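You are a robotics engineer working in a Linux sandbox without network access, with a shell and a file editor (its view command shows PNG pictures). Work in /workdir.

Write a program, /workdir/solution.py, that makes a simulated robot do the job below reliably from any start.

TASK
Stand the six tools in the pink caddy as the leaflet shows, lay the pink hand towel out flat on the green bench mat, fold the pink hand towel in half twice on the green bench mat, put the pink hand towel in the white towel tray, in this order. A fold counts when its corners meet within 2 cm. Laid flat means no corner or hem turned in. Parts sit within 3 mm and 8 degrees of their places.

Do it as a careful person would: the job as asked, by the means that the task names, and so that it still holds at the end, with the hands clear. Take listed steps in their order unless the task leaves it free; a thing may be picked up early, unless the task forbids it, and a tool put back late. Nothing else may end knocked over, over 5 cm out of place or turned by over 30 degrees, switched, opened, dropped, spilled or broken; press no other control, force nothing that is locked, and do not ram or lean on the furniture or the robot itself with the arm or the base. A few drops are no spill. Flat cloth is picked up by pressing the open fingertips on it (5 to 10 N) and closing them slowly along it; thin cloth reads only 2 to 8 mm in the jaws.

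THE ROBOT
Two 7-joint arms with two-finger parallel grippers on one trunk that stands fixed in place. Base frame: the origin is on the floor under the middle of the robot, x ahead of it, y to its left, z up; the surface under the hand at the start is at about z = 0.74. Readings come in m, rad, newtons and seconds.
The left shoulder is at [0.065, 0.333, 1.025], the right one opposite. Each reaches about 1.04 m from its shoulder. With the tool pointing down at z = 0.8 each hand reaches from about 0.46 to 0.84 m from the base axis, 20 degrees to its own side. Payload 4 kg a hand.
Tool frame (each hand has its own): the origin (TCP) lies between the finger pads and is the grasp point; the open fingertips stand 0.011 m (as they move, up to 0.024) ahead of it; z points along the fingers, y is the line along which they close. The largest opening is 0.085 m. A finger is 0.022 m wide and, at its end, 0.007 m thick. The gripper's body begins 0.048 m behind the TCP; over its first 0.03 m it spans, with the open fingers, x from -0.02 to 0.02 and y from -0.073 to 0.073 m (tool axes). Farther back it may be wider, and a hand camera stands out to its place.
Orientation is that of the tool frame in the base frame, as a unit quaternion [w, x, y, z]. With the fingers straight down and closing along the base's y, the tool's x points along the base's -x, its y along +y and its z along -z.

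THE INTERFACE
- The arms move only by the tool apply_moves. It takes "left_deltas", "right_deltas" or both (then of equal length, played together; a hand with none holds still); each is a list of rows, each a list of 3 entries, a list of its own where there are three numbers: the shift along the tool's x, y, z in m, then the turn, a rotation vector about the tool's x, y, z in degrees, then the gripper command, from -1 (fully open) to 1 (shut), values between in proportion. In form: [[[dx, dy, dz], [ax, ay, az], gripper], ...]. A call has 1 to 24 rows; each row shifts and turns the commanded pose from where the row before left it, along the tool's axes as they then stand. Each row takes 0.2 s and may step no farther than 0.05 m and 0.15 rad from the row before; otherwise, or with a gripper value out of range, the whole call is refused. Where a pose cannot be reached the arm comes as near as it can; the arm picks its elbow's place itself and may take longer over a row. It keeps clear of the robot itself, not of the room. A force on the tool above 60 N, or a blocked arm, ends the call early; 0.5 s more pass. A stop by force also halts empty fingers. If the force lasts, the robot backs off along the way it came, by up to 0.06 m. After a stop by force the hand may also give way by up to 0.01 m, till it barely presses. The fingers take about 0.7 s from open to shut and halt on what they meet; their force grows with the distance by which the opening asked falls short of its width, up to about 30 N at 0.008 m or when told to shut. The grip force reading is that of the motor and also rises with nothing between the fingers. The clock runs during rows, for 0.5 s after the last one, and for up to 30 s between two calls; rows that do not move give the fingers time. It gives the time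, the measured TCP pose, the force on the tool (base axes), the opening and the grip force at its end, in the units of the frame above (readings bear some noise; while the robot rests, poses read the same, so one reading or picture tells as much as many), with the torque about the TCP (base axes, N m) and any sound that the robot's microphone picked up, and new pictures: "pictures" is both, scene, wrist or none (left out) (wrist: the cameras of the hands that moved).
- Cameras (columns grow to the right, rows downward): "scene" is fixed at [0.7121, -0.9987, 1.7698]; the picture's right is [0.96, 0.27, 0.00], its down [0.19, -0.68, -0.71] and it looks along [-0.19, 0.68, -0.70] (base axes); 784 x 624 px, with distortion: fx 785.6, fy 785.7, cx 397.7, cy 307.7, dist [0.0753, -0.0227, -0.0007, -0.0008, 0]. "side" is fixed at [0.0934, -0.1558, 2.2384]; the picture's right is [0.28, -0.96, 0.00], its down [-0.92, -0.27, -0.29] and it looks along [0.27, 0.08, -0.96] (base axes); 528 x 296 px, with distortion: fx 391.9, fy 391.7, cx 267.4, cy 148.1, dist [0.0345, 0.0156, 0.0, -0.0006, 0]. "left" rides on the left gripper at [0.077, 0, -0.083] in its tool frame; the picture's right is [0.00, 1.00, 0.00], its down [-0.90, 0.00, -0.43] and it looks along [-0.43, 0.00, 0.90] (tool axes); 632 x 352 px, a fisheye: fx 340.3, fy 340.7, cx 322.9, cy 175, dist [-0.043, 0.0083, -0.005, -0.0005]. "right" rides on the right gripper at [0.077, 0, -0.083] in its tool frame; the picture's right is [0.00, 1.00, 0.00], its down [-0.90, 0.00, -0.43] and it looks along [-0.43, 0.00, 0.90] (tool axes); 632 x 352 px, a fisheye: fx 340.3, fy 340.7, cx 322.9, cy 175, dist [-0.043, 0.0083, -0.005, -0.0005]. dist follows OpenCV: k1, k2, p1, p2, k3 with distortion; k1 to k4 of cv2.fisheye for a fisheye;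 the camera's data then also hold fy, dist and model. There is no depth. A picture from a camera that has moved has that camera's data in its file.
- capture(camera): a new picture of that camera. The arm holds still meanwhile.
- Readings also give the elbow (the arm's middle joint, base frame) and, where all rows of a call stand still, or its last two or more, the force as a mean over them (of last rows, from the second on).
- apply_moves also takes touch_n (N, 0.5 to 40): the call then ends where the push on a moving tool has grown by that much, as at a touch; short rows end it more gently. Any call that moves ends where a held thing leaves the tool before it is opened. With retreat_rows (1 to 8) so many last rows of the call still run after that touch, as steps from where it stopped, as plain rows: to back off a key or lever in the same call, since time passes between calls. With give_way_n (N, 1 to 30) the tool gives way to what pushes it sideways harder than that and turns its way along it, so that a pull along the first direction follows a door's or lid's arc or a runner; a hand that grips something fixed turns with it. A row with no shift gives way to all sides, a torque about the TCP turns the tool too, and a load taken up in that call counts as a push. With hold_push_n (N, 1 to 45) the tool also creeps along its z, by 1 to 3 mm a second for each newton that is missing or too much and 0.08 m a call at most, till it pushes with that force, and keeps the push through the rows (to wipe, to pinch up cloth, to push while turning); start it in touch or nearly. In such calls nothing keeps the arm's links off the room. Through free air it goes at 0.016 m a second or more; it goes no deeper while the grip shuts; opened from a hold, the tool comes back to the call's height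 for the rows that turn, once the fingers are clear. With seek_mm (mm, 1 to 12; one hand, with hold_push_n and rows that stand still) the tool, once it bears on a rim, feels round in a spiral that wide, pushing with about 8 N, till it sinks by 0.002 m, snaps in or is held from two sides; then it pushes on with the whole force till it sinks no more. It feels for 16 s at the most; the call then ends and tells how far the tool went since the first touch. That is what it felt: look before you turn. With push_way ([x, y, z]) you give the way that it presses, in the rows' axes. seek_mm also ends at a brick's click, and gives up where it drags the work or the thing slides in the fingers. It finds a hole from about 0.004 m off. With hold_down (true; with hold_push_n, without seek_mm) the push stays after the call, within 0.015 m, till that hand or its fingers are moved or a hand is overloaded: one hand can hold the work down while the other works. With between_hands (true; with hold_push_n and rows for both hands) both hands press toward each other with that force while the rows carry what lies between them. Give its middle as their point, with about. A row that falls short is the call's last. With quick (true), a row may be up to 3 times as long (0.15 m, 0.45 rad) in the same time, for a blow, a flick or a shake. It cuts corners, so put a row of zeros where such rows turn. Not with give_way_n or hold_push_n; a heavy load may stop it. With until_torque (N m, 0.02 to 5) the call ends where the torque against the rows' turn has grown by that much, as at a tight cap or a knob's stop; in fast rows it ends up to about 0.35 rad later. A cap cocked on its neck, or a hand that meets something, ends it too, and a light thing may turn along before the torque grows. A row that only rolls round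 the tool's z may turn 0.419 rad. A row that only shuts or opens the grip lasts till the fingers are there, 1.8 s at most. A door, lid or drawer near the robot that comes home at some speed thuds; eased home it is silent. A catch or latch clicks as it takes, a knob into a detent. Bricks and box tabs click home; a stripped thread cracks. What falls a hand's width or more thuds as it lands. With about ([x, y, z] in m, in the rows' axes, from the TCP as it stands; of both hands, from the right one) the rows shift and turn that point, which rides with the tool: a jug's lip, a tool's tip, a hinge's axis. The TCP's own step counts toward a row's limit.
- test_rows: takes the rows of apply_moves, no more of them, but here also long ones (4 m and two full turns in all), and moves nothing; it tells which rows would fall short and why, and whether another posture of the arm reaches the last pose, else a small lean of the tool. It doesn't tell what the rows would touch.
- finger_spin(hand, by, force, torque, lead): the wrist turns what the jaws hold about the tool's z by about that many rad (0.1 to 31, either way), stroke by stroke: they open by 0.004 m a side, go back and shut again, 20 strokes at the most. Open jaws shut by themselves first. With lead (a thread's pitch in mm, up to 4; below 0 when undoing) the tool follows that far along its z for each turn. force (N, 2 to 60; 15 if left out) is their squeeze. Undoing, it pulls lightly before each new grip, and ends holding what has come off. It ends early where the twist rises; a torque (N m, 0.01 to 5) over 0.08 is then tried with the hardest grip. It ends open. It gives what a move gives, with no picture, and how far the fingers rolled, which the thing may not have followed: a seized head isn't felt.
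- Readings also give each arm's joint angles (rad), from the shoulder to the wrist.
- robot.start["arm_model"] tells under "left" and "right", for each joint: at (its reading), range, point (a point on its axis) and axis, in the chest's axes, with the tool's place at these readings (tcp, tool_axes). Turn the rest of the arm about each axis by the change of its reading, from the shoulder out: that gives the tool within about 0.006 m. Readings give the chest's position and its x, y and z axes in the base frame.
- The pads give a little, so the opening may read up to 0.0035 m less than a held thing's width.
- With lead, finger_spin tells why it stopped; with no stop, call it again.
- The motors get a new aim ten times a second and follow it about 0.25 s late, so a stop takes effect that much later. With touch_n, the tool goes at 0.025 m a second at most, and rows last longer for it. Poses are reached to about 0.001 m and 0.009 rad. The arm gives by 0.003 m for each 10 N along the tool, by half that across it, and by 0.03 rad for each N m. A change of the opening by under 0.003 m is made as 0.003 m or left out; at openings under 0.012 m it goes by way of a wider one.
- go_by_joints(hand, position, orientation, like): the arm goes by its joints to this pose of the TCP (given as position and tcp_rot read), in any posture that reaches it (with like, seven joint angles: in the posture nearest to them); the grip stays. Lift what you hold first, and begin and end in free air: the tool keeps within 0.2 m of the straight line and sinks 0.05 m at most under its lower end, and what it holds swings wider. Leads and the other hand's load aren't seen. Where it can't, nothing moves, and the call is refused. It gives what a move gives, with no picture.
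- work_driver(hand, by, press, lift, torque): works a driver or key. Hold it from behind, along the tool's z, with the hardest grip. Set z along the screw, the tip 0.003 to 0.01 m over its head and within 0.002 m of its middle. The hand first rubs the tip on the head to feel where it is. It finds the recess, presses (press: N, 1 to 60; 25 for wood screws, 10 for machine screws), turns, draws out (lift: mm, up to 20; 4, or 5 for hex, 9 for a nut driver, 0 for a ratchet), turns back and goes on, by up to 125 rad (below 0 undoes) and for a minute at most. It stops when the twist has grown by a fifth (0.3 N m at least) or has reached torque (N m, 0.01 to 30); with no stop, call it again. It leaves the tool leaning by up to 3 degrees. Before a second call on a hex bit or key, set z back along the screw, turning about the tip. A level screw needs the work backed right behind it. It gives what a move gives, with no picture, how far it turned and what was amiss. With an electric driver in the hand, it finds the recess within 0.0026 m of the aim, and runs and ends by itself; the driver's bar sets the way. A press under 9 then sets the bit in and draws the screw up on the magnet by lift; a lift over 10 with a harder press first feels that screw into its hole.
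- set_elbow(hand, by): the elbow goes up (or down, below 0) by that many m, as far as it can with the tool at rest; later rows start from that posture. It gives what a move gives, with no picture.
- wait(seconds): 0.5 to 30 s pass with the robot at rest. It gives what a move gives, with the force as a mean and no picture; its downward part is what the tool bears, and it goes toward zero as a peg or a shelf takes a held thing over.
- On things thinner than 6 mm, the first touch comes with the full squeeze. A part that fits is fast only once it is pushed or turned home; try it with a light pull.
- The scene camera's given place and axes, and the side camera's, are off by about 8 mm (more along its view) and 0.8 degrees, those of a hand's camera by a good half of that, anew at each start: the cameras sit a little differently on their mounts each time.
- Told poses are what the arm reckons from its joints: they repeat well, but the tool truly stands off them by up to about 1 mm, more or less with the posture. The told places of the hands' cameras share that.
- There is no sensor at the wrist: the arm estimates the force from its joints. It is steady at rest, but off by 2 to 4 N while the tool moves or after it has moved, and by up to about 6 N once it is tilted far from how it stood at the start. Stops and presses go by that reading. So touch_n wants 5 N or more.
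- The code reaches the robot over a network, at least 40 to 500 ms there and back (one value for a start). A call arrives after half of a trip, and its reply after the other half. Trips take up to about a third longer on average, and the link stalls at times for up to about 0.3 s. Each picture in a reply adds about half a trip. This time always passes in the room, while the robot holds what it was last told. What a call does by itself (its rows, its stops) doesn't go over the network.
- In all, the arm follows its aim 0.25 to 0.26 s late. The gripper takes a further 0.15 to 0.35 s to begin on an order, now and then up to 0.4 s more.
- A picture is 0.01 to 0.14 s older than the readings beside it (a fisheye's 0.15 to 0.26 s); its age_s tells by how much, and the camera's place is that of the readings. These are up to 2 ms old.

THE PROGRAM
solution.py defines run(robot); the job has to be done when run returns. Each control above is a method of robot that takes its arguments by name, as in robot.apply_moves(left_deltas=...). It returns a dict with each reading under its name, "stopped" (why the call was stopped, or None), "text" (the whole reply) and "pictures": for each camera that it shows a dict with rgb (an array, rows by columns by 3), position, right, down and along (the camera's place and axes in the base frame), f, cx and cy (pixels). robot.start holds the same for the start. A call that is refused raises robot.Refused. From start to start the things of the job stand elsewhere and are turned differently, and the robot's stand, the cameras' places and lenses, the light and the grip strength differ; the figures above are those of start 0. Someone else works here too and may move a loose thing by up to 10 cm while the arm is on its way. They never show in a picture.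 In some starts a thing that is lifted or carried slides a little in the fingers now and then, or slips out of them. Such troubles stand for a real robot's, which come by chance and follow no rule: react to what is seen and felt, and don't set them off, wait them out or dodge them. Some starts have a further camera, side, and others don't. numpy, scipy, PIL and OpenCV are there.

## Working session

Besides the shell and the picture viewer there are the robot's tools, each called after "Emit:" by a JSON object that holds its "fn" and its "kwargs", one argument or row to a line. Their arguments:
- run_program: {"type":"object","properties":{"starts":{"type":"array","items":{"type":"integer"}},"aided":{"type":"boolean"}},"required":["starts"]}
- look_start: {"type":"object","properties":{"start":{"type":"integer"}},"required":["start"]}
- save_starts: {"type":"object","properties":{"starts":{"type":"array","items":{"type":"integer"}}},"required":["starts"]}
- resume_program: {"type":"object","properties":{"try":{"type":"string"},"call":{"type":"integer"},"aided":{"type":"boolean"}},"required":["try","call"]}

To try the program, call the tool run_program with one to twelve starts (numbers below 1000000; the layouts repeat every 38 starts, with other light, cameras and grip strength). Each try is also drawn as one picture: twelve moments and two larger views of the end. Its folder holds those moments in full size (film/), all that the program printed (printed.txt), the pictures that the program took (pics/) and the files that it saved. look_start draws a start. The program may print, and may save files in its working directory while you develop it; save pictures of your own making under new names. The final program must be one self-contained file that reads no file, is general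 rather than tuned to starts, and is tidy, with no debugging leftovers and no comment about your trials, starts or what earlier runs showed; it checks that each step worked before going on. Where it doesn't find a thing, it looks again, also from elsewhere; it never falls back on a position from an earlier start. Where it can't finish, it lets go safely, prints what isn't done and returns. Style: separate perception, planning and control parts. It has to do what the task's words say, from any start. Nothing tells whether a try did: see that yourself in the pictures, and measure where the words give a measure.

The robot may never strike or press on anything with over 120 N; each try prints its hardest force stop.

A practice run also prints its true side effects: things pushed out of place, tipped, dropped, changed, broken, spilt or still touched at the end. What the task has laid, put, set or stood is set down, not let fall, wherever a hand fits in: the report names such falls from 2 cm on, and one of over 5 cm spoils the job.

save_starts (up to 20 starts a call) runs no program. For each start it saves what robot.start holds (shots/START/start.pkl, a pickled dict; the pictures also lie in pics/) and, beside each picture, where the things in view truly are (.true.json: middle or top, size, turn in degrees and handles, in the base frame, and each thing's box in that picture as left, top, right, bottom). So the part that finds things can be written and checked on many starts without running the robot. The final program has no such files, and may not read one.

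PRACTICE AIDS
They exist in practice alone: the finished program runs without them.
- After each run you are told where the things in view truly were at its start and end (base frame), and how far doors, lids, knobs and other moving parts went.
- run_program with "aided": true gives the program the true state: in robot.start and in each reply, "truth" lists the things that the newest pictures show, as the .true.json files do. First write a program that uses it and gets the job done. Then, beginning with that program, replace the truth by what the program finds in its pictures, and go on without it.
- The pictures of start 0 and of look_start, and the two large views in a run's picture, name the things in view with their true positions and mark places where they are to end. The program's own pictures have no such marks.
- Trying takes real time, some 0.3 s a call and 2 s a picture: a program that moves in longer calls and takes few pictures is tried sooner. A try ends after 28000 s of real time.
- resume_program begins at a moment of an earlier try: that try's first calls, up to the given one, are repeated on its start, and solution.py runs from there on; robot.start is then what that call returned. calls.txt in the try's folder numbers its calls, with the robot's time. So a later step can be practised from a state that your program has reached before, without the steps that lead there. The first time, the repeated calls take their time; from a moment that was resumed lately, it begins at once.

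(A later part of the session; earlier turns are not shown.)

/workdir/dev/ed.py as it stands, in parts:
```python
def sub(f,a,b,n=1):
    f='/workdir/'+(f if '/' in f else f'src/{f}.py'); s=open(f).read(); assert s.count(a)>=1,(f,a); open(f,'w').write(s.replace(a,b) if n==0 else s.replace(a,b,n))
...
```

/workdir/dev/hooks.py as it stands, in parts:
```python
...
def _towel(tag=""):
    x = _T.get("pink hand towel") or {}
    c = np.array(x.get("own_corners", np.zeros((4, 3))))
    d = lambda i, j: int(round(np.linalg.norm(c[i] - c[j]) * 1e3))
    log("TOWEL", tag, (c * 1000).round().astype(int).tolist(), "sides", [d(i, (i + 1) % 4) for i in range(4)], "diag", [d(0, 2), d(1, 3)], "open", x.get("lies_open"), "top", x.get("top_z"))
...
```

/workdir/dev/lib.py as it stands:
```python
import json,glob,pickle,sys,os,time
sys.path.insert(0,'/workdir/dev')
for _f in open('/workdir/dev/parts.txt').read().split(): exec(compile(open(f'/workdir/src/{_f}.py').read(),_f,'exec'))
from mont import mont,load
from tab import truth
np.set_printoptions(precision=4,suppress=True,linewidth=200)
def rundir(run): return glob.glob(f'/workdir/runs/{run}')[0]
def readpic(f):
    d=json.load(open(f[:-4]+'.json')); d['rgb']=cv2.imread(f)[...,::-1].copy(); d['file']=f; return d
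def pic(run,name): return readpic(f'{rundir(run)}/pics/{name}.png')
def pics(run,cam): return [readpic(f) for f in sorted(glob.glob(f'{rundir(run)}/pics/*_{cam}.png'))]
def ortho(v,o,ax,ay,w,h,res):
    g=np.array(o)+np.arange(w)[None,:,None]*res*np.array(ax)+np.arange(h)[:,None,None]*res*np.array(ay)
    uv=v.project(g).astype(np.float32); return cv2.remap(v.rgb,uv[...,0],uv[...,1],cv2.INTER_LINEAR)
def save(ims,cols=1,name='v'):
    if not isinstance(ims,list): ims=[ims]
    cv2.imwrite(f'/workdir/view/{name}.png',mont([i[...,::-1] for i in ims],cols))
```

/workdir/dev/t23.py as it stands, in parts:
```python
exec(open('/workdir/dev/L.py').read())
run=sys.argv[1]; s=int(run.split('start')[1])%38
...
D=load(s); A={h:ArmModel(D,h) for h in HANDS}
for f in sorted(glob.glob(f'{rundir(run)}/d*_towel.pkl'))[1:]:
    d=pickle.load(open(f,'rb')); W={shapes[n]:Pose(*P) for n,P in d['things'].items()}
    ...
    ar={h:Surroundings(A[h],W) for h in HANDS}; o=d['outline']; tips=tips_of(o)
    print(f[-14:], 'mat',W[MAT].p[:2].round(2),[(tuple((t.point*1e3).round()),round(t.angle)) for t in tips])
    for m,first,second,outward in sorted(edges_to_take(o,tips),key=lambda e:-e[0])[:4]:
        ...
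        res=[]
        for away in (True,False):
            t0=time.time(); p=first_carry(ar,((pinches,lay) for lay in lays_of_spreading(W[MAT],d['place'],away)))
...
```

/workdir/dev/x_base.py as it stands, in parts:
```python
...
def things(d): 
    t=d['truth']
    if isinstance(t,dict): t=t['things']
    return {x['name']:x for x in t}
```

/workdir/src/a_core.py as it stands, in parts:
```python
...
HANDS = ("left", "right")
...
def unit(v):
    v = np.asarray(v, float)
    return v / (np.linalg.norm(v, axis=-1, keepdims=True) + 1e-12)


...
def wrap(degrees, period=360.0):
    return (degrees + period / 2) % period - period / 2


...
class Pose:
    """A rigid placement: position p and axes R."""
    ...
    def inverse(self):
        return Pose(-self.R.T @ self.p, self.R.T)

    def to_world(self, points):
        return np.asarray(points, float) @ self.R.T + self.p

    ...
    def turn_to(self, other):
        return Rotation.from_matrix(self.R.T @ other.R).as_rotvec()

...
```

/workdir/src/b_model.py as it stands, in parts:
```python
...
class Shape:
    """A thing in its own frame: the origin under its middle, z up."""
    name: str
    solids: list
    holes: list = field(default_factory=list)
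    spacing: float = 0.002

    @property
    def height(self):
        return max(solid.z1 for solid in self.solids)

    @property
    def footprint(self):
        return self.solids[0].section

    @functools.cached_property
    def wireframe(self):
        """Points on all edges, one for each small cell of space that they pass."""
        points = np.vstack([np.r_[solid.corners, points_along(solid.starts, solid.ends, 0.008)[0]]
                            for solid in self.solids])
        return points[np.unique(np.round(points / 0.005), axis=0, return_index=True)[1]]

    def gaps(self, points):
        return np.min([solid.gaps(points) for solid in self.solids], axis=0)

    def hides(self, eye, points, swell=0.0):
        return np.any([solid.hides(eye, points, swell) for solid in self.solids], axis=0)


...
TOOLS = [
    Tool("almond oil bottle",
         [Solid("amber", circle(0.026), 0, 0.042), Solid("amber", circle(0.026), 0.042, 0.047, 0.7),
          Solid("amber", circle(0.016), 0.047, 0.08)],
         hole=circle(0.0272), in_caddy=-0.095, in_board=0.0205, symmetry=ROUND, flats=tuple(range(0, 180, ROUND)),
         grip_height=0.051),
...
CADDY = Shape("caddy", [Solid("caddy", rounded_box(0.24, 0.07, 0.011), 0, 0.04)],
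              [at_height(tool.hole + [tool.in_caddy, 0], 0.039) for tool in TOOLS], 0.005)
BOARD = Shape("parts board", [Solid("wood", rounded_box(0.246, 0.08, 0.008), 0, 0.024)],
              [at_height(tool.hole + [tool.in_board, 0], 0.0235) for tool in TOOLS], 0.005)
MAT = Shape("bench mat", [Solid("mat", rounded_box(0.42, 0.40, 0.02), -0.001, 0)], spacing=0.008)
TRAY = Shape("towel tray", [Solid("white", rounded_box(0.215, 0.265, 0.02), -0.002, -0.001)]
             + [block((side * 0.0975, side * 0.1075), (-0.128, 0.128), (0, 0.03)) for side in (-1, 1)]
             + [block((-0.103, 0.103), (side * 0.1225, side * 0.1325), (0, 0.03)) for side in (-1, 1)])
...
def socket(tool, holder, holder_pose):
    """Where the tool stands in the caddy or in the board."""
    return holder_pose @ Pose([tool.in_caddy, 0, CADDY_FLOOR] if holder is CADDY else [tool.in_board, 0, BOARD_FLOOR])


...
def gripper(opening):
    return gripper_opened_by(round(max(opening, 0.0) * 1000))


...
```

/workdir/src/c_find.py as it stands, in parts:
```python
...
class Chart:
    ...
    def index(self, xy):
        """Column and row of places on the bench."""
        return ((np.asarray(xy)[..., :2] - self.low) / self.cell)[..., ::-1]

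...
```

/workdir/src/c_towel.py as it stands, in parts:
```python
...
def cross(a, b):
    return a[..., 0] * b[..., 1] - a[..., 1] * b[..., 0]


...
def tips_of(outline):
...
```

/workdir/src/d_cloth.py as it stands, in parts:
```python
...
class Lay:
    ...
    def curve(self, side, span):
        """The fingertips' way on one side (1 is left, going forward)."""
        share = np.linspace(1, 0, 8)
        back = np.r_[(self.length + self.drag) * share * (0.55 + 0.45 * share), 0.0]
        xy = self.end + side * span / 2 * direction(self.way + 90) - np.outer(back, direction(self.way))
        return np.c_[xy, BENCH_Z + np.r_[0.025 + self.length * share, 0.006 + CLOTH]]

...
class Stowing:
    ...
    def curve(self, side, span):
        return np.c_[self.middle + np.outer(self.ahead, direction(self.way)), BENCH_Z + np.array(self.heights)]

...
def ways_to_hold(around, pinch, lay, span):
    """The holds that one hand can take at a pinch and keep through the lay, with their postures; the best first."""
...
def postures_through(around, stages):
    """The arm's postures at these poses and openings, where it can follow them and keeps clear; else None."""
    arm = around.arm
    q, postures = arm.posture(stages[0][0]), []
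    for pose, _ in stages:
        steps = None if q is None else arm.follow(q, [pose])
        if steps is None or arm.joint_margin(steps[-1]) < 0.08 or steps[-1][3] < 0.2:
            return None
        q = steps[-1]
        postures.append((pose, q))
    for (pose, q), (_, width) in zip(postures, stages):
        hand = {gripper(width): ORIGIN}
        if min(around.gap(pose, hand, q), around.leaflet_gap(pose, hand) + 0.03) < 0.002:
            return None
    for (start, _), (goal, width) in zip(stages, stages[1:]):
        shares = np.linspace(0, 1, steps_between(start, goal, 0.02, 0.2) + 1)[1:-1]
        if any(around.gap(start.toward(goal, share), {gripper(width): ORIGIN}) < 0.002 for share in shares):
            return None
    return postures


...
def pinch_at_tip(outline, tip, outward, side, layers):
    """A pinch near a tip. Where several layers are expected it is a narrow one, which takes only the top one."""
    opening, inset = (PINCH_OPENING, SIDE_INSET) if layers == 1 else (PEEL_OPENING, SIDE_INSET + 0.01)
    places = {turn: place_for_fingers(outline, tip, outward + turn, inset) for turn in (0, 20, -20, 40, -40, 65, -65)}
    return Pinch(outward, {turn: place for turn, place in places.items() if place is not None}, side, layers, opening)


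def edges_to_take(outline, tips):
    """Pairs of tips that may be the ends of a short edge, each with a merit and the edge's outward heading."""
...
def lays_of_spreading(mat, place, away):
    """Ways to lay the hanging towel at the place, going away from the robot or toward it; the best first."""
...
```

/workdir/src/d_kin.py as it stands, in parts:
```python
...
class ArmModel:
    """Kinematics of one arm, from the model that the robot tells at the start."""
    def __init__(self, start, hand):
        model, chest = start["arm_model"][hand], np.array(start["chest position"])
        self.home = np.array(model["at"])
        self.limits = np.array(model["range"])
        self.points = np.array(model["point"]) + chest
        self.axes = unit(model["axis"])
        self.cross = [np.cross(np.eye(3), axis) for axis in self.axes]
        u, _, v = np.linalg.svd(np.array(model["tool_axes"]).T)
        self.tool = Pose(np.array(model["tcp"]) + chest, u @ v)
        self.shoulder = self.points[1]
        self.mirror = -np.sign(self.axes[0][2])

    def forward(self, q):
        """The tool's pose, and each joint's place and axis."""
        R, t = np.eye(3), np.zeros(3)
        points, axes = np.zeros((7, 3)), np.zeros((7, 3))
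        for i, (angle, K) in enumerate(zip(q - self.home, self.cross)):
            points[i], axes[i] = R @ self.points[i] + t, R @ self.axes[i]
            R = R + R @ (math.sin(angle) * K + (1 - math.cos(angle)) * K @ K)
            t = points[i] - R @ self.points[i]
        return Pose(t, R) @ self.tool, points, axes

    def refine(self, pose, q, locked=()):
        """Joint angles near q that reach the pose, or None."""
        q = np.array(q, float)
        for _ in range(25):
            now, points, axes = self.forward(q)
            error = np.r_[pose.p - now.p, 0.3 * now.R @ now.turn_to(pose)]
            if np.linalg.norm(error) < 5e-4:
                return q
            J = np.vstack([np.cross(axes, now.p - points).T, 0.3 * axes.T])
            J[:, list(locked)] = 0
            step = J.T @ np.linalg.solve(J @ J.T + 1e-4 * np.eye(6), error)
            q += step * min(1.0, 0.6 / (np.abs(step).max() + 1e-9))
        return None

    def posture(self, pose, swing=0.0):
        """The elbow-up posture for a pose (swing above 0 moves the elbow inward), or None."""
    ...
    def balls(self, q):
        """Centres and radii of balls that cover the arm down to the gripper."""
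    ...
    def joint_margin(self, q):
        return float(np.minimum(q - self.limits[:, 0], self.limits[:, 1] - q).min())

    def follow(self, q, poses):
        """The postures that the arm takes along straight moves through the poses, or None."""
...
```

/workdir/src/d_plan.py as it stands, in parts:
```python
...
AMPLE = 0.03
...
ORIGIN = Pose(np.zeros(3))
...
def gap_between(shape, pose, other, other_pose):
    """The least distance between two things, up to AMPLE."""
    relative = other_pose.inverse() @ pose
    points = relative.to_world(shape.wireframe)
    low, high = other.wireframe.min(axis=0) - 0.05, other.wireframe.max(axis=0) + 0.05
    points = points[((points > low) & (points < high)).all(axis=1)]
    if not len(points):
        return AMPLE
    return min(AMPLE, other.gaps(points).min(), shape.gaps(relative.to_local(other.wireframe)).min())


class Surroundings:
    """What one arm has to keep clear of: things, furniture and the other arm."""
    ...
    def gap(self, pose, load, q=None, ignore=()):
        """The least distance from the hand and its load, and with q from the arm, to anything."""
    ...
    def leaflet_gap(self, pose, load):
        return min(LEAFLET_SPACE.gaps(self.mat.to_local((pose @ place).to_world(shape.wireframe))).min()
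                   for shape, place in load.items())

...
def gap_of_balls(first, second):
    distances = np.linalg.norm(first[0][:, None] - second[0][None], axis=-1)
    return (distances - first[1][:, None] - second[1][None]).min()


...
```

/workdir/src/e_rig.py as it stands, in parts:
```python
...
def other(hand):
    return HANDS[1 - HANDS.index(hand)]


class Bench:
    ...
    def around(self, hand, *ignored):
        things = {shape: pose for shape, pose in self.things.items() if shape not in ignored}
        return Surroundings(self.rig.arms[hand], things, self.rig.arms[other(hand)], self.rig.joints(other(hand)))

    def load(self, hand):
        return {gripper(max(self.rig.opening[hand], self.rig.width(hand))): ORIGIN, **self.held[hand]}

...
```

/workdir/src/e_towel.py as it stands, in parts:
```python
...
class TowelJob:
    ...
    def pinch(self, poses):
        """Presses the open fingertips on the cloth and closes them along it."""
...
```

```bash
cd /workdir && grep -E "SHEET|CARRY" runs/067_start89/log.txt | cut -c1-150; sed -i 's/for f in sorted(glob.glob(f.{rundir(run)}\/d\*_towel.pkl.))\[1:\]:/for f in [sorted(glob.glob(f"{rundir(run)}\/d*_towel.pkl"))[int(k)] for k in sys.argv[2:]]:/' dev/t23.py; timeout -s INT 50 python3 -u -m cProfile -s cumtime dev/t23.py 067_start89 3 2>&1 | head -50 | cut -c1-220; cat src/a_core.py
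```

```text
  65.8   108 SHEET [[450, -12], [428, -153], [681, -112], [621, 106]] sides [142. 256. 226. 208.] dent 13.2 blunt [ 6. 17.  4. 20.] area 0.393
  65.8   224 CARRY left [0.6103 0.0575 0.7634] yaw 35 cost 0.0 right [ 0.4639 -0.0889  0.7634] yaw 51 cost 0.0 way 177 kind L1
 165.9   501 SHEET [[379, -219], [523, -191], [641, -1], [404, 149]] sides [146. 224. 281. 369.] dent 22.9 blunt [32. 12. 18. 36.] area 0.556
 165.9   570 CARRY left [0.4353 0.0916 0.7634] yaw 85 cost 0.0 right [ 0.4091 -0.1411  0.7634] yaw -116 cost 0.0 way 177 kind L1
 253.2   803 SHEET [[379, -211], [547, -195], [643, 48], [396, 123]] sides [169. 261. 257. 334.] dent 16.8 blunt [25. 20.  5. 10.] area 0.609
 253.2   868 CARRY left [0.4328 0.0903 0.7634] yaw 87 cost 0.0 right [ 0.4164 -0.167   0.7634] yaw -97 cost 0.0 way 177 kind L1
 341.8  1078 SHEET [[391, -185], [531, -292], [665, 32], [398, 132]] sides [176. 350. 285. 317.] dent 45.2 blunt [ 2. 70. 10. 19.] area 0.683
 341.8  1162 CARRY left [0.4318 0.0918 0.7634] yaw 86 cost 0.0 right [ 0.4214 -0.17    0.7634] yaw -108 cost 0.0 way 177 kind L1
 428.5  1322 SHEET [[377, -171], [524, -259], [665, 21], [416, 127]] sides [171. 314. 271. 301.] dent 15.1 blunt [ 2. 14.  9. 18.] area 0.660
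 428.5  1323 CARRY right [0.4273 0.074  0.7661] yaw 6 cost 4.2 way -3 kind L1
 489.1  1449 SHEET [[231, -72], [700, -168], [807, -75], [603, 89]] sides [478. 141. 261. 406.] dent 40.3 blunt [125.   0.  13.  11.] area 0.692
 489.1  1515 CARRY right [ 0.3954 -0.0362  0.7634] yaw 156 cost 4.9 way -3 kind L1
 582.5  1703 SHEET [[319, -99], [746, -143], [772, 20], [432, 71]] sides [429. 165. 344. 204.] dent 35.2 blunt [60. 38. 20. 13.] area 0.638
d083_towel.pkl mat [ 0.58 -0.07] [((np.float64(383.0), np.float64(-172.0)), 115), ((np.float64(453.0), np.float64(-256.0)), 87), ((np.float64(582.0), np.float64(-176.0)), 138), ((np.float64(655.0), np.float64(31.0)), 99)
   merit 0.111 len 0.284 out 177 angles 90 115 ['None 45.2s', 'l-94 r-108 2.5s']
         21952005 function calls (21932752 primitive calls) in 49.889 seconds

   Ordered by: cumulative time

   ncalls  tottime  percall  cumtime  percall filename:lineno(function)
    556/1    0.016    0.000   49.912   49.912 {built-in method builtins.exec}
        1    0.001    0.001   49.912   49.912 t23.py:1(<module>)
  1572/81    0.004    0.000   48.668    0.601 {built-in method builtins.next}
        3    0.000    0.000   48.666   16.222 d_cloth:288(first_carry)
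       10    0.001    0.000   48.666    4.867 d_cloth:290(<genexpr>)
        8    0.001    0.000   48.665    6.083 d_cloth:272(plan_carry)
       65    0.073    0.001   48.656    0.749 d_cloth:208(ways_to_hold)
      737    0.029    0.000   40.862    0.055 d_cloth:235(postures_along)
      737    0.088    0.000   37.548    0.051 d_cloth:245(postures_through)
    19589    2.243    0.000   25.768    0.001 d_kin:32(refine)
     6238    0.123    0.000   23.187    0.004 d_kin:83(follow)
    97670    3.935    0.000   13.727    0.000 a_core:89(turn_to)
     7367    0.232    0.000   11.398    0.002 d_plan:37(gap)
    73158    7.964    0.000    9.514    0.000 d_kin:22(forward)
     4987    0.212    0.000    8.272    0.002 d_kin:46(posture)
    66314    1.608    0.000    7.102    0.000 d_plan:15(gap_between)
     4250    0.020    0.000    7.008    0.002 d_cloth:203(at_ease)
    97670    2.775    0.000    5.654    0.000 numeric.py:2373(isclose)
   841591    5.406    0.000    5.406    0.000 {method 'reduce' of 'numpy.ufunc' objects}
      726    0.005    0.000    5.166    0.007 {built-in method builtins.any}
     4251    0.032    0.000    5.161    0.001 d_cloth:261(<genexpr>)
    32410    0.588    0.000    4.745    0.000 a_core:92(toward)
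     2702    0.019    0.000    4.315    0.002 d_cloth:212(suits)
    34048    0.134    0.000    3.700    0.000 b_model:145(gaps)
    43592    1.040    0.000    3.497    0.000 numeric.py:1556(cross)
    89902    1.036    0.000    3.089    0.000 b_model:112(gaps)
     1474    0.073    0.000    3.073    0.002 d_cloth:178(laying)
     1474    0.007    0.000    2.910    0.002 d_cloth:227(<genexpr>)
   194996    0.152    0.000    2.819    0.000 {method 'max' of 'numpy.ndarray' objects}
   194996    0.090    0.000    2.667    0.000 _methods.py:41(_amax)
       72    0.007    0.000    2.488    0.035 __init__.py:1(<module>)
   390708    0.872    0.000    2.480    0.000 fromnumeric.py:89(_wrapreduction_any_all)
    11157    0.089    0.000    2.315    0.000 d_plan:34(fixed_gap)
   293038    0.332    0.000    2.215    0.000 fromnumeric.py:2589(all)
   130828    0.619    0.000    2.212    0.000 numeric.py:1482(moveaxis)
    14740    0.063    0.000    1.977    0.000 d_cloth:181(<genexpr>)
      737    0.010    0.000    1.634    0.002 d_cloth:175(lifting)
     1474    0.006    0.000    1.600    0.001 d_cloth:225(<genexpr>)
   261654    0.150    0.000    1.525    0.000 _methods.py:66(_all)
    63295    1.132    0.000    1.517    0.000 _index_tricks_impl.py:344(__getitem__)
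   216937    1.047    0.000    1.504    0.000 a_core:67(__matmul__)
   261914    0.843    0.000    1.305    0.000 numeric.py:1420(normalize_axis_tuple)
    38760    0.600    0.000    1.288    0.000 _linalg.py:382(solve)
"""Fills the manicure caddy, then spreads the hand towel, folds it twice and puts it in the tray.

The file has four parts: models of the things, perception (pictures to poses), planning (poses to
grasps and arm postures) and control (moves, and the checked steps of the job).
"""
import functools
import itertools
import math
from dataclasses import dataclass, field

import cv2
import numpy as np
from scipy import ndimage
from scipy.optimize import least_squares
from scipy.spatial.transform import Rotation

# ======================================================================================
# Geometry
# ======================================================================================

HANDS = ("left", "right")
UP = np.array([0.0, 0.0, 1.0])
TOOL_DOWN = np.diag([-1.0, 1.0, -1.0])


def rot(axis, degrees):
    """Rotation matrix about 'x', 'y', 'z' or a vector."""
    if isinstance(axis, str):
        axis = np.eye(3)["xyz".index(axis)]
    return Rotation.from_rotvec(unit(axis) * math.radians(degrees)).as_matrix()


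def unit(v):
    v = np.asarray(v, float)
    return v / (np.linalg.norm(v, axis=-1, keepdims=True) + 1e-12)


def at_height(xy, z):
    xy = np.asarray(xy, float)[..., :2]
    return np.concatenate([xy, np.full(xy.shape[:-1] + (1,), z)], axis=-1)


def heading(v):
    return math.degrees(math.atan2(v[1], v[0]))


def direction(degrees):
    return np.array([math.cos(math.radians(degrees)), math.sin(math.radians(degrees))])


def wrap(degrees, period=360.0):
    return (degrees + period / 2) % period - period / 2


def hand_axes(yaw, pitch=0.0):
    """Fingers down, turned by yaw; a pitch above 0 points them toward the camera's side."""
    return rot("z", yaw) @ TOOL_DOWN @ rot("y", pitch)


class Pose:
    """A rigid placement: position p and axes R."""

    def __init__(self, p, R=None):
        self.p = np.array(p, float)
        self.R = np.eye(3) if R is None else np.array(R, float)

    def __matmul__(self, other):
        return Pose(self.p + self.R @ other.p, self.R @ other.R)

    def inverse(self):
        return Pose(-self.R.T @ self.p, self.R.T)

    def to_world(self, points):
        return np.asarray(points, float) @ self.R.T + self.p

    def to_local(self, points):
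        return (np.asarray(points, float) - self.p) @ self.R

    def shifted(self, by):
        return Pose(self.p + by, self.R)

    def raised(self, by):
        return self.shifted(UP * by)

    def nudged(self, twist):
        """Shifted by twist[:3] and turned by twist[3:], both along its own axes."""
        return self @ Pose(twist[:3], Rotation.from_rotvec(twist[3:]).as_matrix())

    def turn_to(self, other):
        return Rotation.from_matrix(self.R.T @ other.R).as_rotvec()

    def toward(self, other, share):
        turn = Rotation.from_rotvec(self.turn_to(other) * share).as_matrix()
        return Pose(self.p + (other.p - self.p) * share, self.R @ turn)

    @property
    def yaw(self):
        return heading(self.R[:, 0])


def upright(xy, z, yaw):
    return Pose(at_height(xy, z), rot("z", yaw))


class Setback(Exception):
    """A step did not work out."""


class NoWay(Setback):
    """A hand cannot get to a place; it has not moved."""
```

```bash
cd /workdir && cp -r src src_bak_067 && cat dev/ed.py && python3 - <<'EOF'
exec(open('/workdir/dev/ed.py').read())
sub('src/a_core.py','''def rot(axis, degrees):
    """Rotation matrix about 'x', 'y', 'z' or a vector."""
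    if isinstance(axis, str):
        axis = np.eye(3)["xyz".index(axis)]
    return Rotation.from_rotvec(unit(axis) * math.radians(degrees)).as_matrix()
''','''def turning(vector):
    """The rotation matrix of a rotation vector."""
    return cv2.Rodrigues(np.array(vector, float))[0]


def rot(axis, degrees):
    """Rotation matrix about 'x', 'y', 'z' or a vector."""
    return turning((np.eye(3)["xyz".index(axis)] if isinstance(axis, str) else unit(axis)) * math.radians(degrees))
''')
sub('src/a_core.py','Pose(twist[:3], Rotation.from_rotvec(twist[3:]).as_matrix())','Pose(twist[:3], turning(twist[3:]))')
sub('src/a_core.py','''        return Rotation.from_matrix(self.R.T @ other.R).as_rotvec()
''','''        return cv2.Rodrigues(self.R.T @ other.R)[0].ravel()
''')
sub('src/a_core.py','''        turn = Rotation.from_rotvec(self.turn_to(other) * share).as_matrix()
        return Pose(self.p + (other.p - self.p) * share, self.R @ turn)
''','''        return Pose(self.p + (other.p - self.p) * share, self.R @ turning(self.turn_to(other) * share))
''')
sub('src/d_cloth.py','''    arm = around.arm
    q, postures = arm.posture(stages[0][0]), []
    for pose, _ in stages:
        steps = None if q is None else arm.follow(q, [pose])
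        if steps is None or arm.joint_margin(steps[-1]) < 0.08 or steps[-1][3] < 0.2:
            return None
        q = steps[-1]
        postures.append((pose, q))
    for (pose, q), (_, width) in zip(postures, stages):
        hand = {gripper(width): ORIGIN}
        if min(around.gap(pose, hand, q), around.leaflet_gap(pose, hand) + 0.03) < 0.002:
            return None
''','''    arm = around.arm
    for pose, width in sorted(stages, key=lambda stage: stage[0].p[2]):
        hand = {gripper(width): ORIGIN}
        if min(around.gap(pose, hand), around.leaflet_gap(pose, hand) + 0.03) < 0.002:
            return None
    q, postures = arm.posture(stages[0][0]), []
    for pose, _ in stages:
        steps = None if q is None else arm.follow(q, [pose])
        q = steps and steps[-1]
        if q is None or arm.joint_margin(q) < 0.08 or q[3] < 0.2 or around.gap(pose, {}, q) < 0.002:
            return None
        postures.append((pose, q))
''')
sub('src/d_plan.py','''    relative = other_pose.inverse() @ pose
    points = relative.to_world(shape.wireframe)
''','''    relative = other_pose.inverse() @ pose
    if np.linalg.norm(relative.p) > shape.extent + other.extent + AMPLE:
        return AMPLE
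    points = relative.to_world(shape.wireframe)
''')
EOF
sed -n 95,175p src/b_model.py; python3 - <<'EOF'
import cv2,numpy as np
from scipy.spatial.transform import Rotation
rng=np.random.default_rng(0); worst=0
for k in range(20000):
    a=rng.normal(size=3); a/=np.linalg.norm(a); th=[np.pi-10**rng.uniform(-9,-1),10**rng.uniform(-9,-1),rng.uniform(0,np.pi)][k%3]
    R=Rotation.from_rotvec(a*th).as_matrix(); v=cv2.Rodrigues(R)[0].ravel(); e=np.abs(cv2.Rodrigues(v)[0]-R).max()
    if e>worst: worst=e; w=(th,)
print(worst,w)
EOF
```

```text
def sub(f,a,b,n=1):
    f='/workdir/'+(f if '/' in f else f'src/{f}.py'); s=open(f).read(); assert s.count(a)>=1,(f,a); open(f,'w').write(s.replace(a,b) if n==0 else s.replace(a,b,n))
def cut(f,a,b,new):
    f='/workdir/'+(f if '/' in f else f'src/{f}.py'); s=open(f).read(); i=s.index(a); j=s.index(b,i) if b else len(s); open(f,'w').write(s[:i]+new+s[j:])

    def creases(self, eye, spacing):
        """Points and directions along the edges between two sides that are both turned to the eye."""
        facing = self.normals @ unit((eye - self.centre) * [1, 1, 0]) > 0.35
        edges = facing[self.faces].all(axis=1)
        return points_along(self.starts[edges], self.ends[edges], spacing)

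    def hides(self, eye, points, swell=0.0):
        """Which of the points have the piece between them and the eye."""
        start = self.normals @ eye - self.offsets - swell
        rate = (points - eye) @ self.normals.T
        with np.errstate(divide="ignore", invalid="ignore"):
            t = -start / rate
        enter = np.where(rate < 0, t, -np.inf).max(axis=-1)
        leave = np.where(rate >= 0, t, np.inf).min(axis=-1)
        return (enter < leave) & (enter < 1) & (leave > 0)

    def gaps(self, points):
        """How far each point is outside the piece, at the least; below 0 inside."""
        return (points @ self.normals.T - self.offsets).max(axis=-1)


def block(x, y, z, lean=(0.0, 0.0)):
    """A box between the given pairs of bounds."""
    return Solid(None, box(np.ptp(x), np.ptp(y)) + [np.mean(x), np.mean(y)], min(z), max(z), lean=lean)


@dataclass(eq=False)
class Shape:
    """A thing in its own frame: the origin under its middle, z up."""
    name: str
    solids: list
    holes: list = field(default_factory=list)
    spacing: float = 0.002

    @property
    def height(self):
        return max(solid.z1 for solid in self.solids)

    @property
    def footprint(self):
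        return self.solids[0].section

    def wireframe(self):
        """Points on all edges, one for each small cell of space that they pass."""
        points = np.vstack([np.r_[solid.corners, points_along(solid.starts, solid.ends, 0.008)[0]]
                            for solid in self.solids])
        return points[np.unique(np.round(points / 0.005), axis=0, return_index=True)[1]]

    def gaps(self, points):
        return np.min([solid.gaps(points) for solid in self.solids], axis=0)

    def hides(self, eye, points, swell=0.0):
        return np.any([solid.hides(eye, points, swell) for solid in self.solids], axis=0)


@dataclass(eq=False)
class Tool(Shape):
    """A tool, with its sockets and how it is gripped.

    It looks the same again after a turn by its symmetry. Flats are the turns of the hand against
    it at which the pads meet faces; at the turn lying_flat they close level when it lies on its
    side. The fingertips come down to grip_height above its foot, or when it lies to lying_height,
    and it gives by up to squash. Creased is a piece whose sides show different shades.
    """
    hole: np.ndarray = None
    in_caddy: float = 0.0
    in_board: float = 0.0
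    symmetry: int = 360
    flats: tuple = (0,)
    lying_flat: int = 0
    grip_height: float = 0.0
    lying_height: float = None
    squash: float = 0.0037
    creased: Solid = None


ROUND = 30
PEN_SECTION = triangle(0.0055, 0.0101)
BRUSH_HANDLE = Solid("black", hexagon(0.018), 0, 0.058)
1.8658647797882566e-05 (3.1415827689259297,)
```

```bash
cd /workdir && python3 - <<'EOF'
exec(open('/workdir/dev/ed.py').read())
sub('src/b_model.py','''    def gaps(self, points):
        return np.min([solid.gaps(points) for solid in self.solids], axis=0)
''','''    @functools.cached_property
    def extent(self):
        return np.linalg.norm(self.wireframe, axis=1).max()

    def gaps(self, points):
        return np.min([solid.gaps(points) for solid in self.solids], axis=0)
''')
sub('src/d_kin.py','''            J = np.vstack([np.cross(axes, now.p - points).T, 0.3 * axes.T])
''','''            (ax, ay, az), (x, y, z) = axes.T, (now.p - points).T
            J = np.array([ay * z - az * y, az * x - ax * z, ax * y - ay * x, 0.3 * ax, 0.3 * ay, 0.3 * az])
''')
sub('src/d_kin.py','''        for i, (angle, K) in enumerate(zip(q - self.home, self.cross)):
            points[i], axes[i] = R @ self.points[i] + t, R @ self.axes[i]
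            R = R + R @ (math.sin(angle) * K + (1 - math.cos(angle)) * K @ K)
''','''        for i, turn in enumerate((q - self.home)[:, None] * self.axes):
            points[i], axes[i] = R @ self.points[i] + t, R @ self.axes[i]
            R = R @ turning(turn)
''')
sub('src/d_kin.py','''        self.cross = [np.cross(np.eye(3), axis) for axis in self.axes]
''','')
sub('dev/t23.py',"[(tuple((t.point*1e3).round()),round(t.angle)) for t in tips]","[((t.point*1e3).round().astype(int).tolist(),round(t.angle)) for t in tips]")
sub('dev/t23.py',"for away in (True,False):","for away in ([True,False] if abs(outward)<130 else [False]):")
EOF
(timeout 100 python3 -u dev/t23.py 067_start89 1 2 5 > /tmp/a.txt 2>&1 &) ; timeout 100 python3 -u dev/t23.py 067_start89 3 4 6 2>&1 | cut -c1-220; cat /tmp/a.txt | cut -c1-220
```

```text
d083_towel.pkl mat [ 0.58 -0.07] [([383, -172], 115), ([453, -256], 87), ([582, -176], 138), ([655, 31], 99), ([400, 112], 90)]
   merit 0.111 len 0.284 out 177 angles 90 115 ['l-94 r-108 1.7s']
   merit 0.101 len 0.268 out 72 angles 99 90 ['None 12.4s', 'None 6.2s']
   merit 0.044 len 0.219 out -19 angles 138 99 ['None 14.8s', 'None 6.0s']
   merit 0.020 len 0.152 out -58 angles 87 138 ['None 14.3s', 'None 7.6s']
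d103_towel.pkl mat [ 0.58 -0.07] [([376, -175], 133), ([533, -246], 102), ([589, -133], 154), ([655, 20], 98), ([398, 106], 88), ([370, -138], 153)]
   merit 0.116 len 0.293 out -25 angles 102 98 ['None 14.1s', 'None 5.1s']
d040_towel.pkl mat [ 0.58 -0.07] [([397, -192], 102), ([433, -213], 122), ([622, 2], 114), ([403, 112], 88), ([383, -61], 156), ([371, -141], 101)]
   merit 0.112 len 0.255 out 173 angles 88 101 ['l-95 r-116 1.6s']
   merit 0.057 len 0.245 out 63 angles 114 88 ['None 13.1s', 'None 6.9s']
   merit 0.023 len 0.287 out -41 angles 122 114 ['None 15.5s', 'None 6.8s']
   merit 0.015 len 0.174 out 173 angles 88 156 ['l-95 r78 1.8s']
d061_towel.pkl mat [ 0.58 -0.07] [([380, -177], 125), ([439, -213], 114), ([500, -206], 115), ([638, 47], 87), ([402, 114], 86)]
   merit 0.105 len 0.246 out 74 angles 87 86 ['None 13.1s', 'l164 r-167 2.3s']
   merit 0.096 len 0.292 out 176 angles 86 125 ['l-93 r-97 1.5s']
   merit 0.074 len 0.288 out -29 angles 115 87 ['None 14.8s', 'None 8.2s']
```

```bash
cd /workdir && cat > dev/t24.py <<'EOF'
exec(open('/workdir/dev/L.py').read())
run=sys.argv[1]; s=int(run.split('start')[1])%38
shapes={x.name:x for x in [MAT,TRAY,CADDY,BOARD]+TOOLS}
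D=load(s); A={h:ArmModel(D,h) for h in HANDS}
for f in [sorted(glob.glob(f"{rundir(run)}/d*_towel.pkl"))[int(k)] for k in sys.argv[2:]]:
    d=pickle.load(open(f,'rb')); W={shapes[n]:Pose(*P) for n,P in d['things'].items()}
    for t in TOOLS: W[t]=socket(t,CADDY,W[CADDY])
    ar={h:Surroundings(A[h],W) for h in HANDS}; o=d['outline']; tips=tips_of(o)
    m,first,second,outward=[e for e in edges_to_take(o,tips) if 50<e[3]<100][0]
    pinches=[pinch_at_tip(o,tip,outward+np.clip(wrap(along-90-outward),-40,40),side,1) for tip,along,side in((first,first.going,-1),(second,second.coming,1))]
    print(d['place'])
    for lay in lays_of_spreading(W[MAT],d['place'],True)[::5]:
        print(lay.end,lay.curve(1,lay.span)[0],lay.curve(-1,lay.span)[0])
        opts={}
        for h,p in (('right',pinches[0]),('left',pinches[1])):
            opts[h]=list(itertools.islice(ways_to_hold(ar[h],p,lay,0.24),8)); print(h,p.outward,len(opts[h]),[(round(wrap(H.pose.yaw+180)),round(H.cost,1)) for H,_ in opts[h]])
        for (a,pa),(b,pb) in list(itertools.product(opts['left'],opts['right']))[:4]:
            print([(round(gap_of_balls(A['left'].balls(qa),A['right'].balls(qb))*1e3),round(gap_between(gripper(.05),x,gripper(.05),y)*1e3)) for (x,qa),(y,qb) in zip(pa,pb)])
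EOF
timeout 100 python3 -u dev/t24.py 067_start89 2 2>&1 | cut -c1-220
```

```text
(array([ 0.57 , -0.045]), -3)
[ 0.6634 -0.0499] [0.2934 0.0947 1.062 ] [ 0.2803 -0.155   1.062 ]
right 73.94842868049119 0 []
left 83.09834920190033 1 [(153, 2.7)]
[ 0.6334 -0.0483] [0.2934 0.0947 1.062 ] [ 0.2803 -0.155   1.062 ]
right 73.94842868049119 0 []
left 83.09834920190033 8 [(153, 1.5), (153, 2.1), (153, 2.7), (133, 3.0), (-47, 3.0), (133, 3.6), (133, 4.2), (108, 4.9)]
```

```bash
cd /workdir && cat >> dev/t24.py <<'EOF'
    around=ar['right']; arm=around.arm; pinch=pinches[0]; print({k:v.round(3) for k,v in pinch.places.items()})
    def pt(around,stages):
        for k,(pose,width) in enumerate(stages):
            hand={gripper(width):ORIGIN}
            if around.gap(pose,hand)<0.002: return print('hit',k,[s.name for s,P in around.things.items() if gap_between(gripper(width),pose,s,P)<0.002],end='; ')
            if around.leaflet_gap(pose,hand)+.03<0.002: return print('leaf',k,end='; ')
        q=arm.posture(stages[0][0])
        for k,(pose,_) in enumerate(stages):
            steps=None if q is None else arm.follow(q,[pose]); q0=q; q=steps and steps[-1]
            if q is None: return print('ik',k,q0 is not None and q0.round(1),end='; ')
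            if arm.joint_margin(q)<0.08 or q[3]<.2: return print('margin',k,q.round(1),end='; ')
            if around.gap(pose,{},q)<.002: return print('armhit',k,end='; ')
        print('sweep',end='; ')
    postures_through=pt
    list(ways_to_hold(around,pinch,lay,.24)); print(arm.limits)
EOF
timeout 100 python3 -u dev/t24.py 067_start89 2 2>&1 | tail -9 | cut -c1-2500
```

```text
left 83.09834920190033 8 [(153, 1.5), (153, 2.1), (153, 2.7), (133, 3.0), (-47, 3.0), (133, 3.6), (133, 4.2), (108, 4.9)]
{0: array([0.612, 0.02 ]), 20: array([0.602, 0.021]), -20: array([0.605, 0.02 ]), 40: array([0.595, 0.024]), -40: array([0.598, 0.025]), 65: array([0.595, 0.033]), -65: array([0.596, 0.034])}
hit 9 ['towel tray']; hit 9 ['towel tray']; hit 9 ['towel tray']; hit 9 ['towel tray']; hit 9 ['towel tray']; hit 9 ['towel tray']; hit 9 ['towel tray']; hit 9 ['towel tray']; hit 9 ['towel tray']; hit 9 ['towel tray']; hit 9 ['towel tray']; hit 9 ['towel tray']; hit 9 ['towel tray']; hit 9 ['towel tray']; hit 9 ['towel tray']; hit 9 ['towel tray']; hit 9 ['towel tray']; hit 9 ['towel tray']; hit 9 ['towel tray']; hit 9 ['towel tray']; hit 9 ['towel tray']; hit 9 ['towel tray']; hit 9 ['towel tray']; hit 9 ['towel tray']; hit 9 ['towel tray']; hit 9 ['towel tray']; hit 9 ['towel tray']; hit 9 ['towel tray']; hit 9 ['towel tray']; hit 9 ['towel tray']; hit 9 ['towel tray']; hit 9 ['towel tray']; hit 9 ['towel tray']; hit 9 ['towel tray']; hit 9 ['towel tray']; hit 9 ['towel tray']; hit 9 ['towel tray']; hit 9 ['towel tray']; hit 9 ['towel tray']; hit 9 ['towel tray']; hit 9 ['towel tray']; hit 9 ['towel tray']; hit 9 ['towel tray']; hit 9 ['towel tray']; hit 9 ['towel tray']; hit 9 ['towel tray']; hit 9 ['towel tray']; hit 9 ['towel tray']; hit 9 ['towel tray']; hit 9 ['towel tray'];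 hit 9 ['towel tray']; hit 9 ['towel tray']; hit 9 ['towel tray']; hit 9 ['towel tray']; hit 9 ['towel tray']; hit 9 ['towel tray']; hit 9 ['towel tray']; hit 9 ['towel tray']; hit 9 ['towel tray']; hit 9 ['towel tray']; [[-3.0543  3.0543]
 [-2.1991  2.1991]
 [-3.0543  3.0543]
 [ 0.0349  2.5307]
 [-3.0543  3.0543]
 [-2.042   2.042 ]
 [-3.0543  3.0543]]
```

```bash
cd /workdir && cat dev/film.py; ls runs/067_start81/pics | tail -30 | tr '\n' ' '; grep -n "TOWEL\|CORNER" runs/067_start79/log.txt | sed -n 4,14p | cut -c1-200; grep -n "apply 4  " runs/067_start79/log.txt | head -3 | cut -c1-100
```

```text
_glide = Rig.glide; _FILM = [False]
def _g(rig, paths, *a, **k):
    n = len(next(iter(paths.values())))
    if n == 5 and _FILM[0]: _towel("hang")
    r = _glide(rig, paths, *a, **k)
    if n == 4 and _FILM[0]: _towel("laid")
    return r
Rig.glide = _g
def _cf(job, holds, lay, *a): _FILM[0] = 1
def _cf0(r, job, holds, lay, *a): _FILM[0] = 0
_wrap(TowelJob, "turn_over", _cf0, _cf)
005_left.json 005_left.png 007_left.json 007_left.png 010_left.json 010_left.png 012_left.json 012_left.png 018_right.json 018_right.png 021_right.json 021_right.png 024_right.json 024_right.png 028_left.json 028_left.png 058_left.json 058_left.png 084_left.json 084_left.png 091_left.json 091_left.png 092_right.json 092_right.png 100_left.json 100_left.png 101_right.json 101_right.png 113_left.json 113_left.png 63: 159.7   338 CORNER [1.5 4.5] true [[-2.8, 2.3]]
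69: 175.0   388 TOWEL hang [[434, 29, 752], [437, -248, 757], [782, -246, 743], [781, 31, 746]] sides [277, 345, 277, 347] diag [444, 443] open 1.0 top 0.757
72: 179.1   409 CORNER [ 8.  -3.5] true [[6.8, -6.2]]
74: 179.1   412 CORNER [ 3. 12.] true [[-0.7, 11.5]]
76: 183.4   432 TOWEL laid [[727, 35, 761], [735, -241, 768], [748, -253, 743], [751, 23, 747]] sides [276, 31, 276, 30] diag [289, 265] open 0.52 top 0.768
86: 206.8   468 TOWEL look [[741, 34, 751], [752, -242, 755], [748, -253, 743], [750, 24, 747]] sides [276, 17, 277, 14] diag [287, 266] open 0.52 top 0.757
96: 218.4   486 CORNER [ 3. -3.] true [[-9.0, 2.0], [2.0, -2.0]]
102: 229.6   519 TOWEL hang [[743, 17, 751], [745, -260, 758], [740, -271, 743], [752, 7, 747]] sides [277, 19, 278, 14] diag [288, 267] open 0.51 top 0.766
105: 232.9   534 CORNER [-0.5  1. ] true [[1.0, -7.0], [-10.0, 3.0]]
107: 235.8   543 TOWEL laid [[743, 15, 750], [758, -32, 787], [752, -64, 777], [753, 4, 747]] sides [62, 34, 74, 15] diag [84, 54] open 0.26 top 0.798
116: 250.9   574 TOWEL look [[744, 14, 749], [758, 8, 752], [756, 2, 761], [753, 4, 745]] sides [16, 11, 16, 14] diag [21, 9] open 0.27 top 0.776
47: 122.8   283   #37 apply 4  | l [0.7535, 0.0212, 0.822] e=[0. 0. 0.] [0. 0. 0.] F=[0.4, 0.7, 0.9]
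77: 185.8   440   #58 apply 4  | l [0.7271, 0.0188, 0.7839] e=[-0.3 -0.5 -0.6] [-0.1  0.1 -0.4] F=[-
80: 190.0   447   #61 apply 4  | l [0.729, 0.028, 0.858] e=[0.1 0.4 0.5] [-0.2 -0.  -0. ] F=[0.6, -0
```

```bash
cd /workdir && python3 - <<'EOF'
import cv2,numpy as np,glob
r='runs/067_start81/pics/'; q=sorted(glob.glob('runs/067_start79/pics/*.png')); print([x[-13:] for x in q][6:16])
a=[cv2.imread(r+n+'.png') for n in('100_left','101_right','113_left')]
b=[cv2.imread(x) for x in q[11:14]]
cv2.imwrite('view/v.png',np.vstack([np.hstack(a),np.hstack(b)]))
EOF
for s in 76 77 79 81 83 84 90 95 96 100 103; do echo -n "$s "; grep -E "TOWEL (hang|laid)" runs/067_start$s/log.txt | head -2 | sed 's/.*TOWEL//; s/sides.*open//' | tr '\n' ' '; grep -A1 "TOWEL laid" runs/067_start$s/log.txt | head -2 | awk '{printf "%s ",$1}'; echo; done; grep -n "" runs/067_start81/calls.txt | sed -n 95,108p | cut -c1-200
```

```text
['/010_left.png', '/013_left.png', '018_right.png', '021_right.png', '024_right.png', '/028_left.png', '/061_left.png', '/068_left.png', '069_right.png', '/077_left.png']
76  hang [[287, 118, 754], [282, -158, 757], [627, -165, 743], [633, 114, 747]]  1.0 top 0.757  laid [[612, 125, 764], [611, -153, 767], [626, -165, 743], [631, 113, 748]]  0.52 top 0.767 176.8 179.0 
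77  hang [[447, 41, 754], [459, -227, 764], [800, -222, 743], [789, 55, 748]]  0.99 top 0.764  laid [[730, 64, 755], [750, -207, 765], [769, -219, 743], [753, 56, 747]]  0.52 top 0.771 230.5 232.7 
79  hang [[434, 29, 752], [437, -248, 757], [782, -246, 743], [781, 31, 746]]  1.0 top 0.757  laid [[727, 35, 761], [735, -241, 768], [748, -253, 743], [751, 23, 747]]  0.52 top 0.768 183.4 185.8 
81  hang [[496, 54, 755], [494, -213, 746], [832, -232, 743], [839, 46, 744]]  0.97 top 0.76  laid [[720, 42, 758], [724, -228, 754], [759, -223, 743], [736, 51, 743]]  0.47 top 0.773 234.1 241.1 
83  hang [[454, 218, 752], [454, -54, 760], [798, -59, 743], [795, 219, 745]]  1.0 top 0.76  laid [[715, 231, 763], [727, -45, 766], [738, -54, 743], [733, 223, 746]]  0.52 top 0.768 242.8 245.1 
84  hang [[346, 118, 745], [345, -162, 744], [688, -158, 748], [689, 114, 758]]  1.0 top 0.758  laid [[345, 117, 745], [345, -162, 745], [362, -149, 759], [366, 124, 768]]  0.52 top 0.768 241.2 243.6 
90  hang [[351, 140, 744], [346, -140, 744], [689, -142, 750], [689, 127, 760]]  1.0 top 0.76  laid [[351, 139, 745], [347, -139, 744], [361, -130, 752], [377, 143, 772]]  0.53 top 0.772 229.2 231.4 
95  hang [[397, 74, 743], [392, -204, 743], [734, -206, 744], [733, 55, 752]]  0.99 top 0.755  laid [[397, 73, 744], [393, -204, 743], [404, -193, 758], [422, 68, 765]]  0.52 top 0.766 171.7 173.9 
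96  hang [[237, 49, 745], [235, -230, 743], [577, -227, 745], [578, 40, 757]]  1.0 top 0.758  laid [[237, 49, 745], [235, -230, 743], [252, -216, 764], [258, 51, 769]]  0.52 top 0.769 329.5 332.0 
100  hang [[686, -219, 744], [681, 58, 747], [336, 52, 751], [346, -219, 762]]  0.98 top 0.762  laid [[685, -219, 746], [681, 57, 749], [673, 49, 764], [661, -218, 774]]  0.5 top 0.774 373.3 375.6 
103  hang [[299, 211, 743], [304, -51, 746], [628, -69, 743], [637, 209, 747]]  0.95 top 0.761  laid [[601, 213, 758], [597, -53, 758], [628, -70, 743], [635, 207, 747]]  0.49 top 0.774 239.1 241.6 
```

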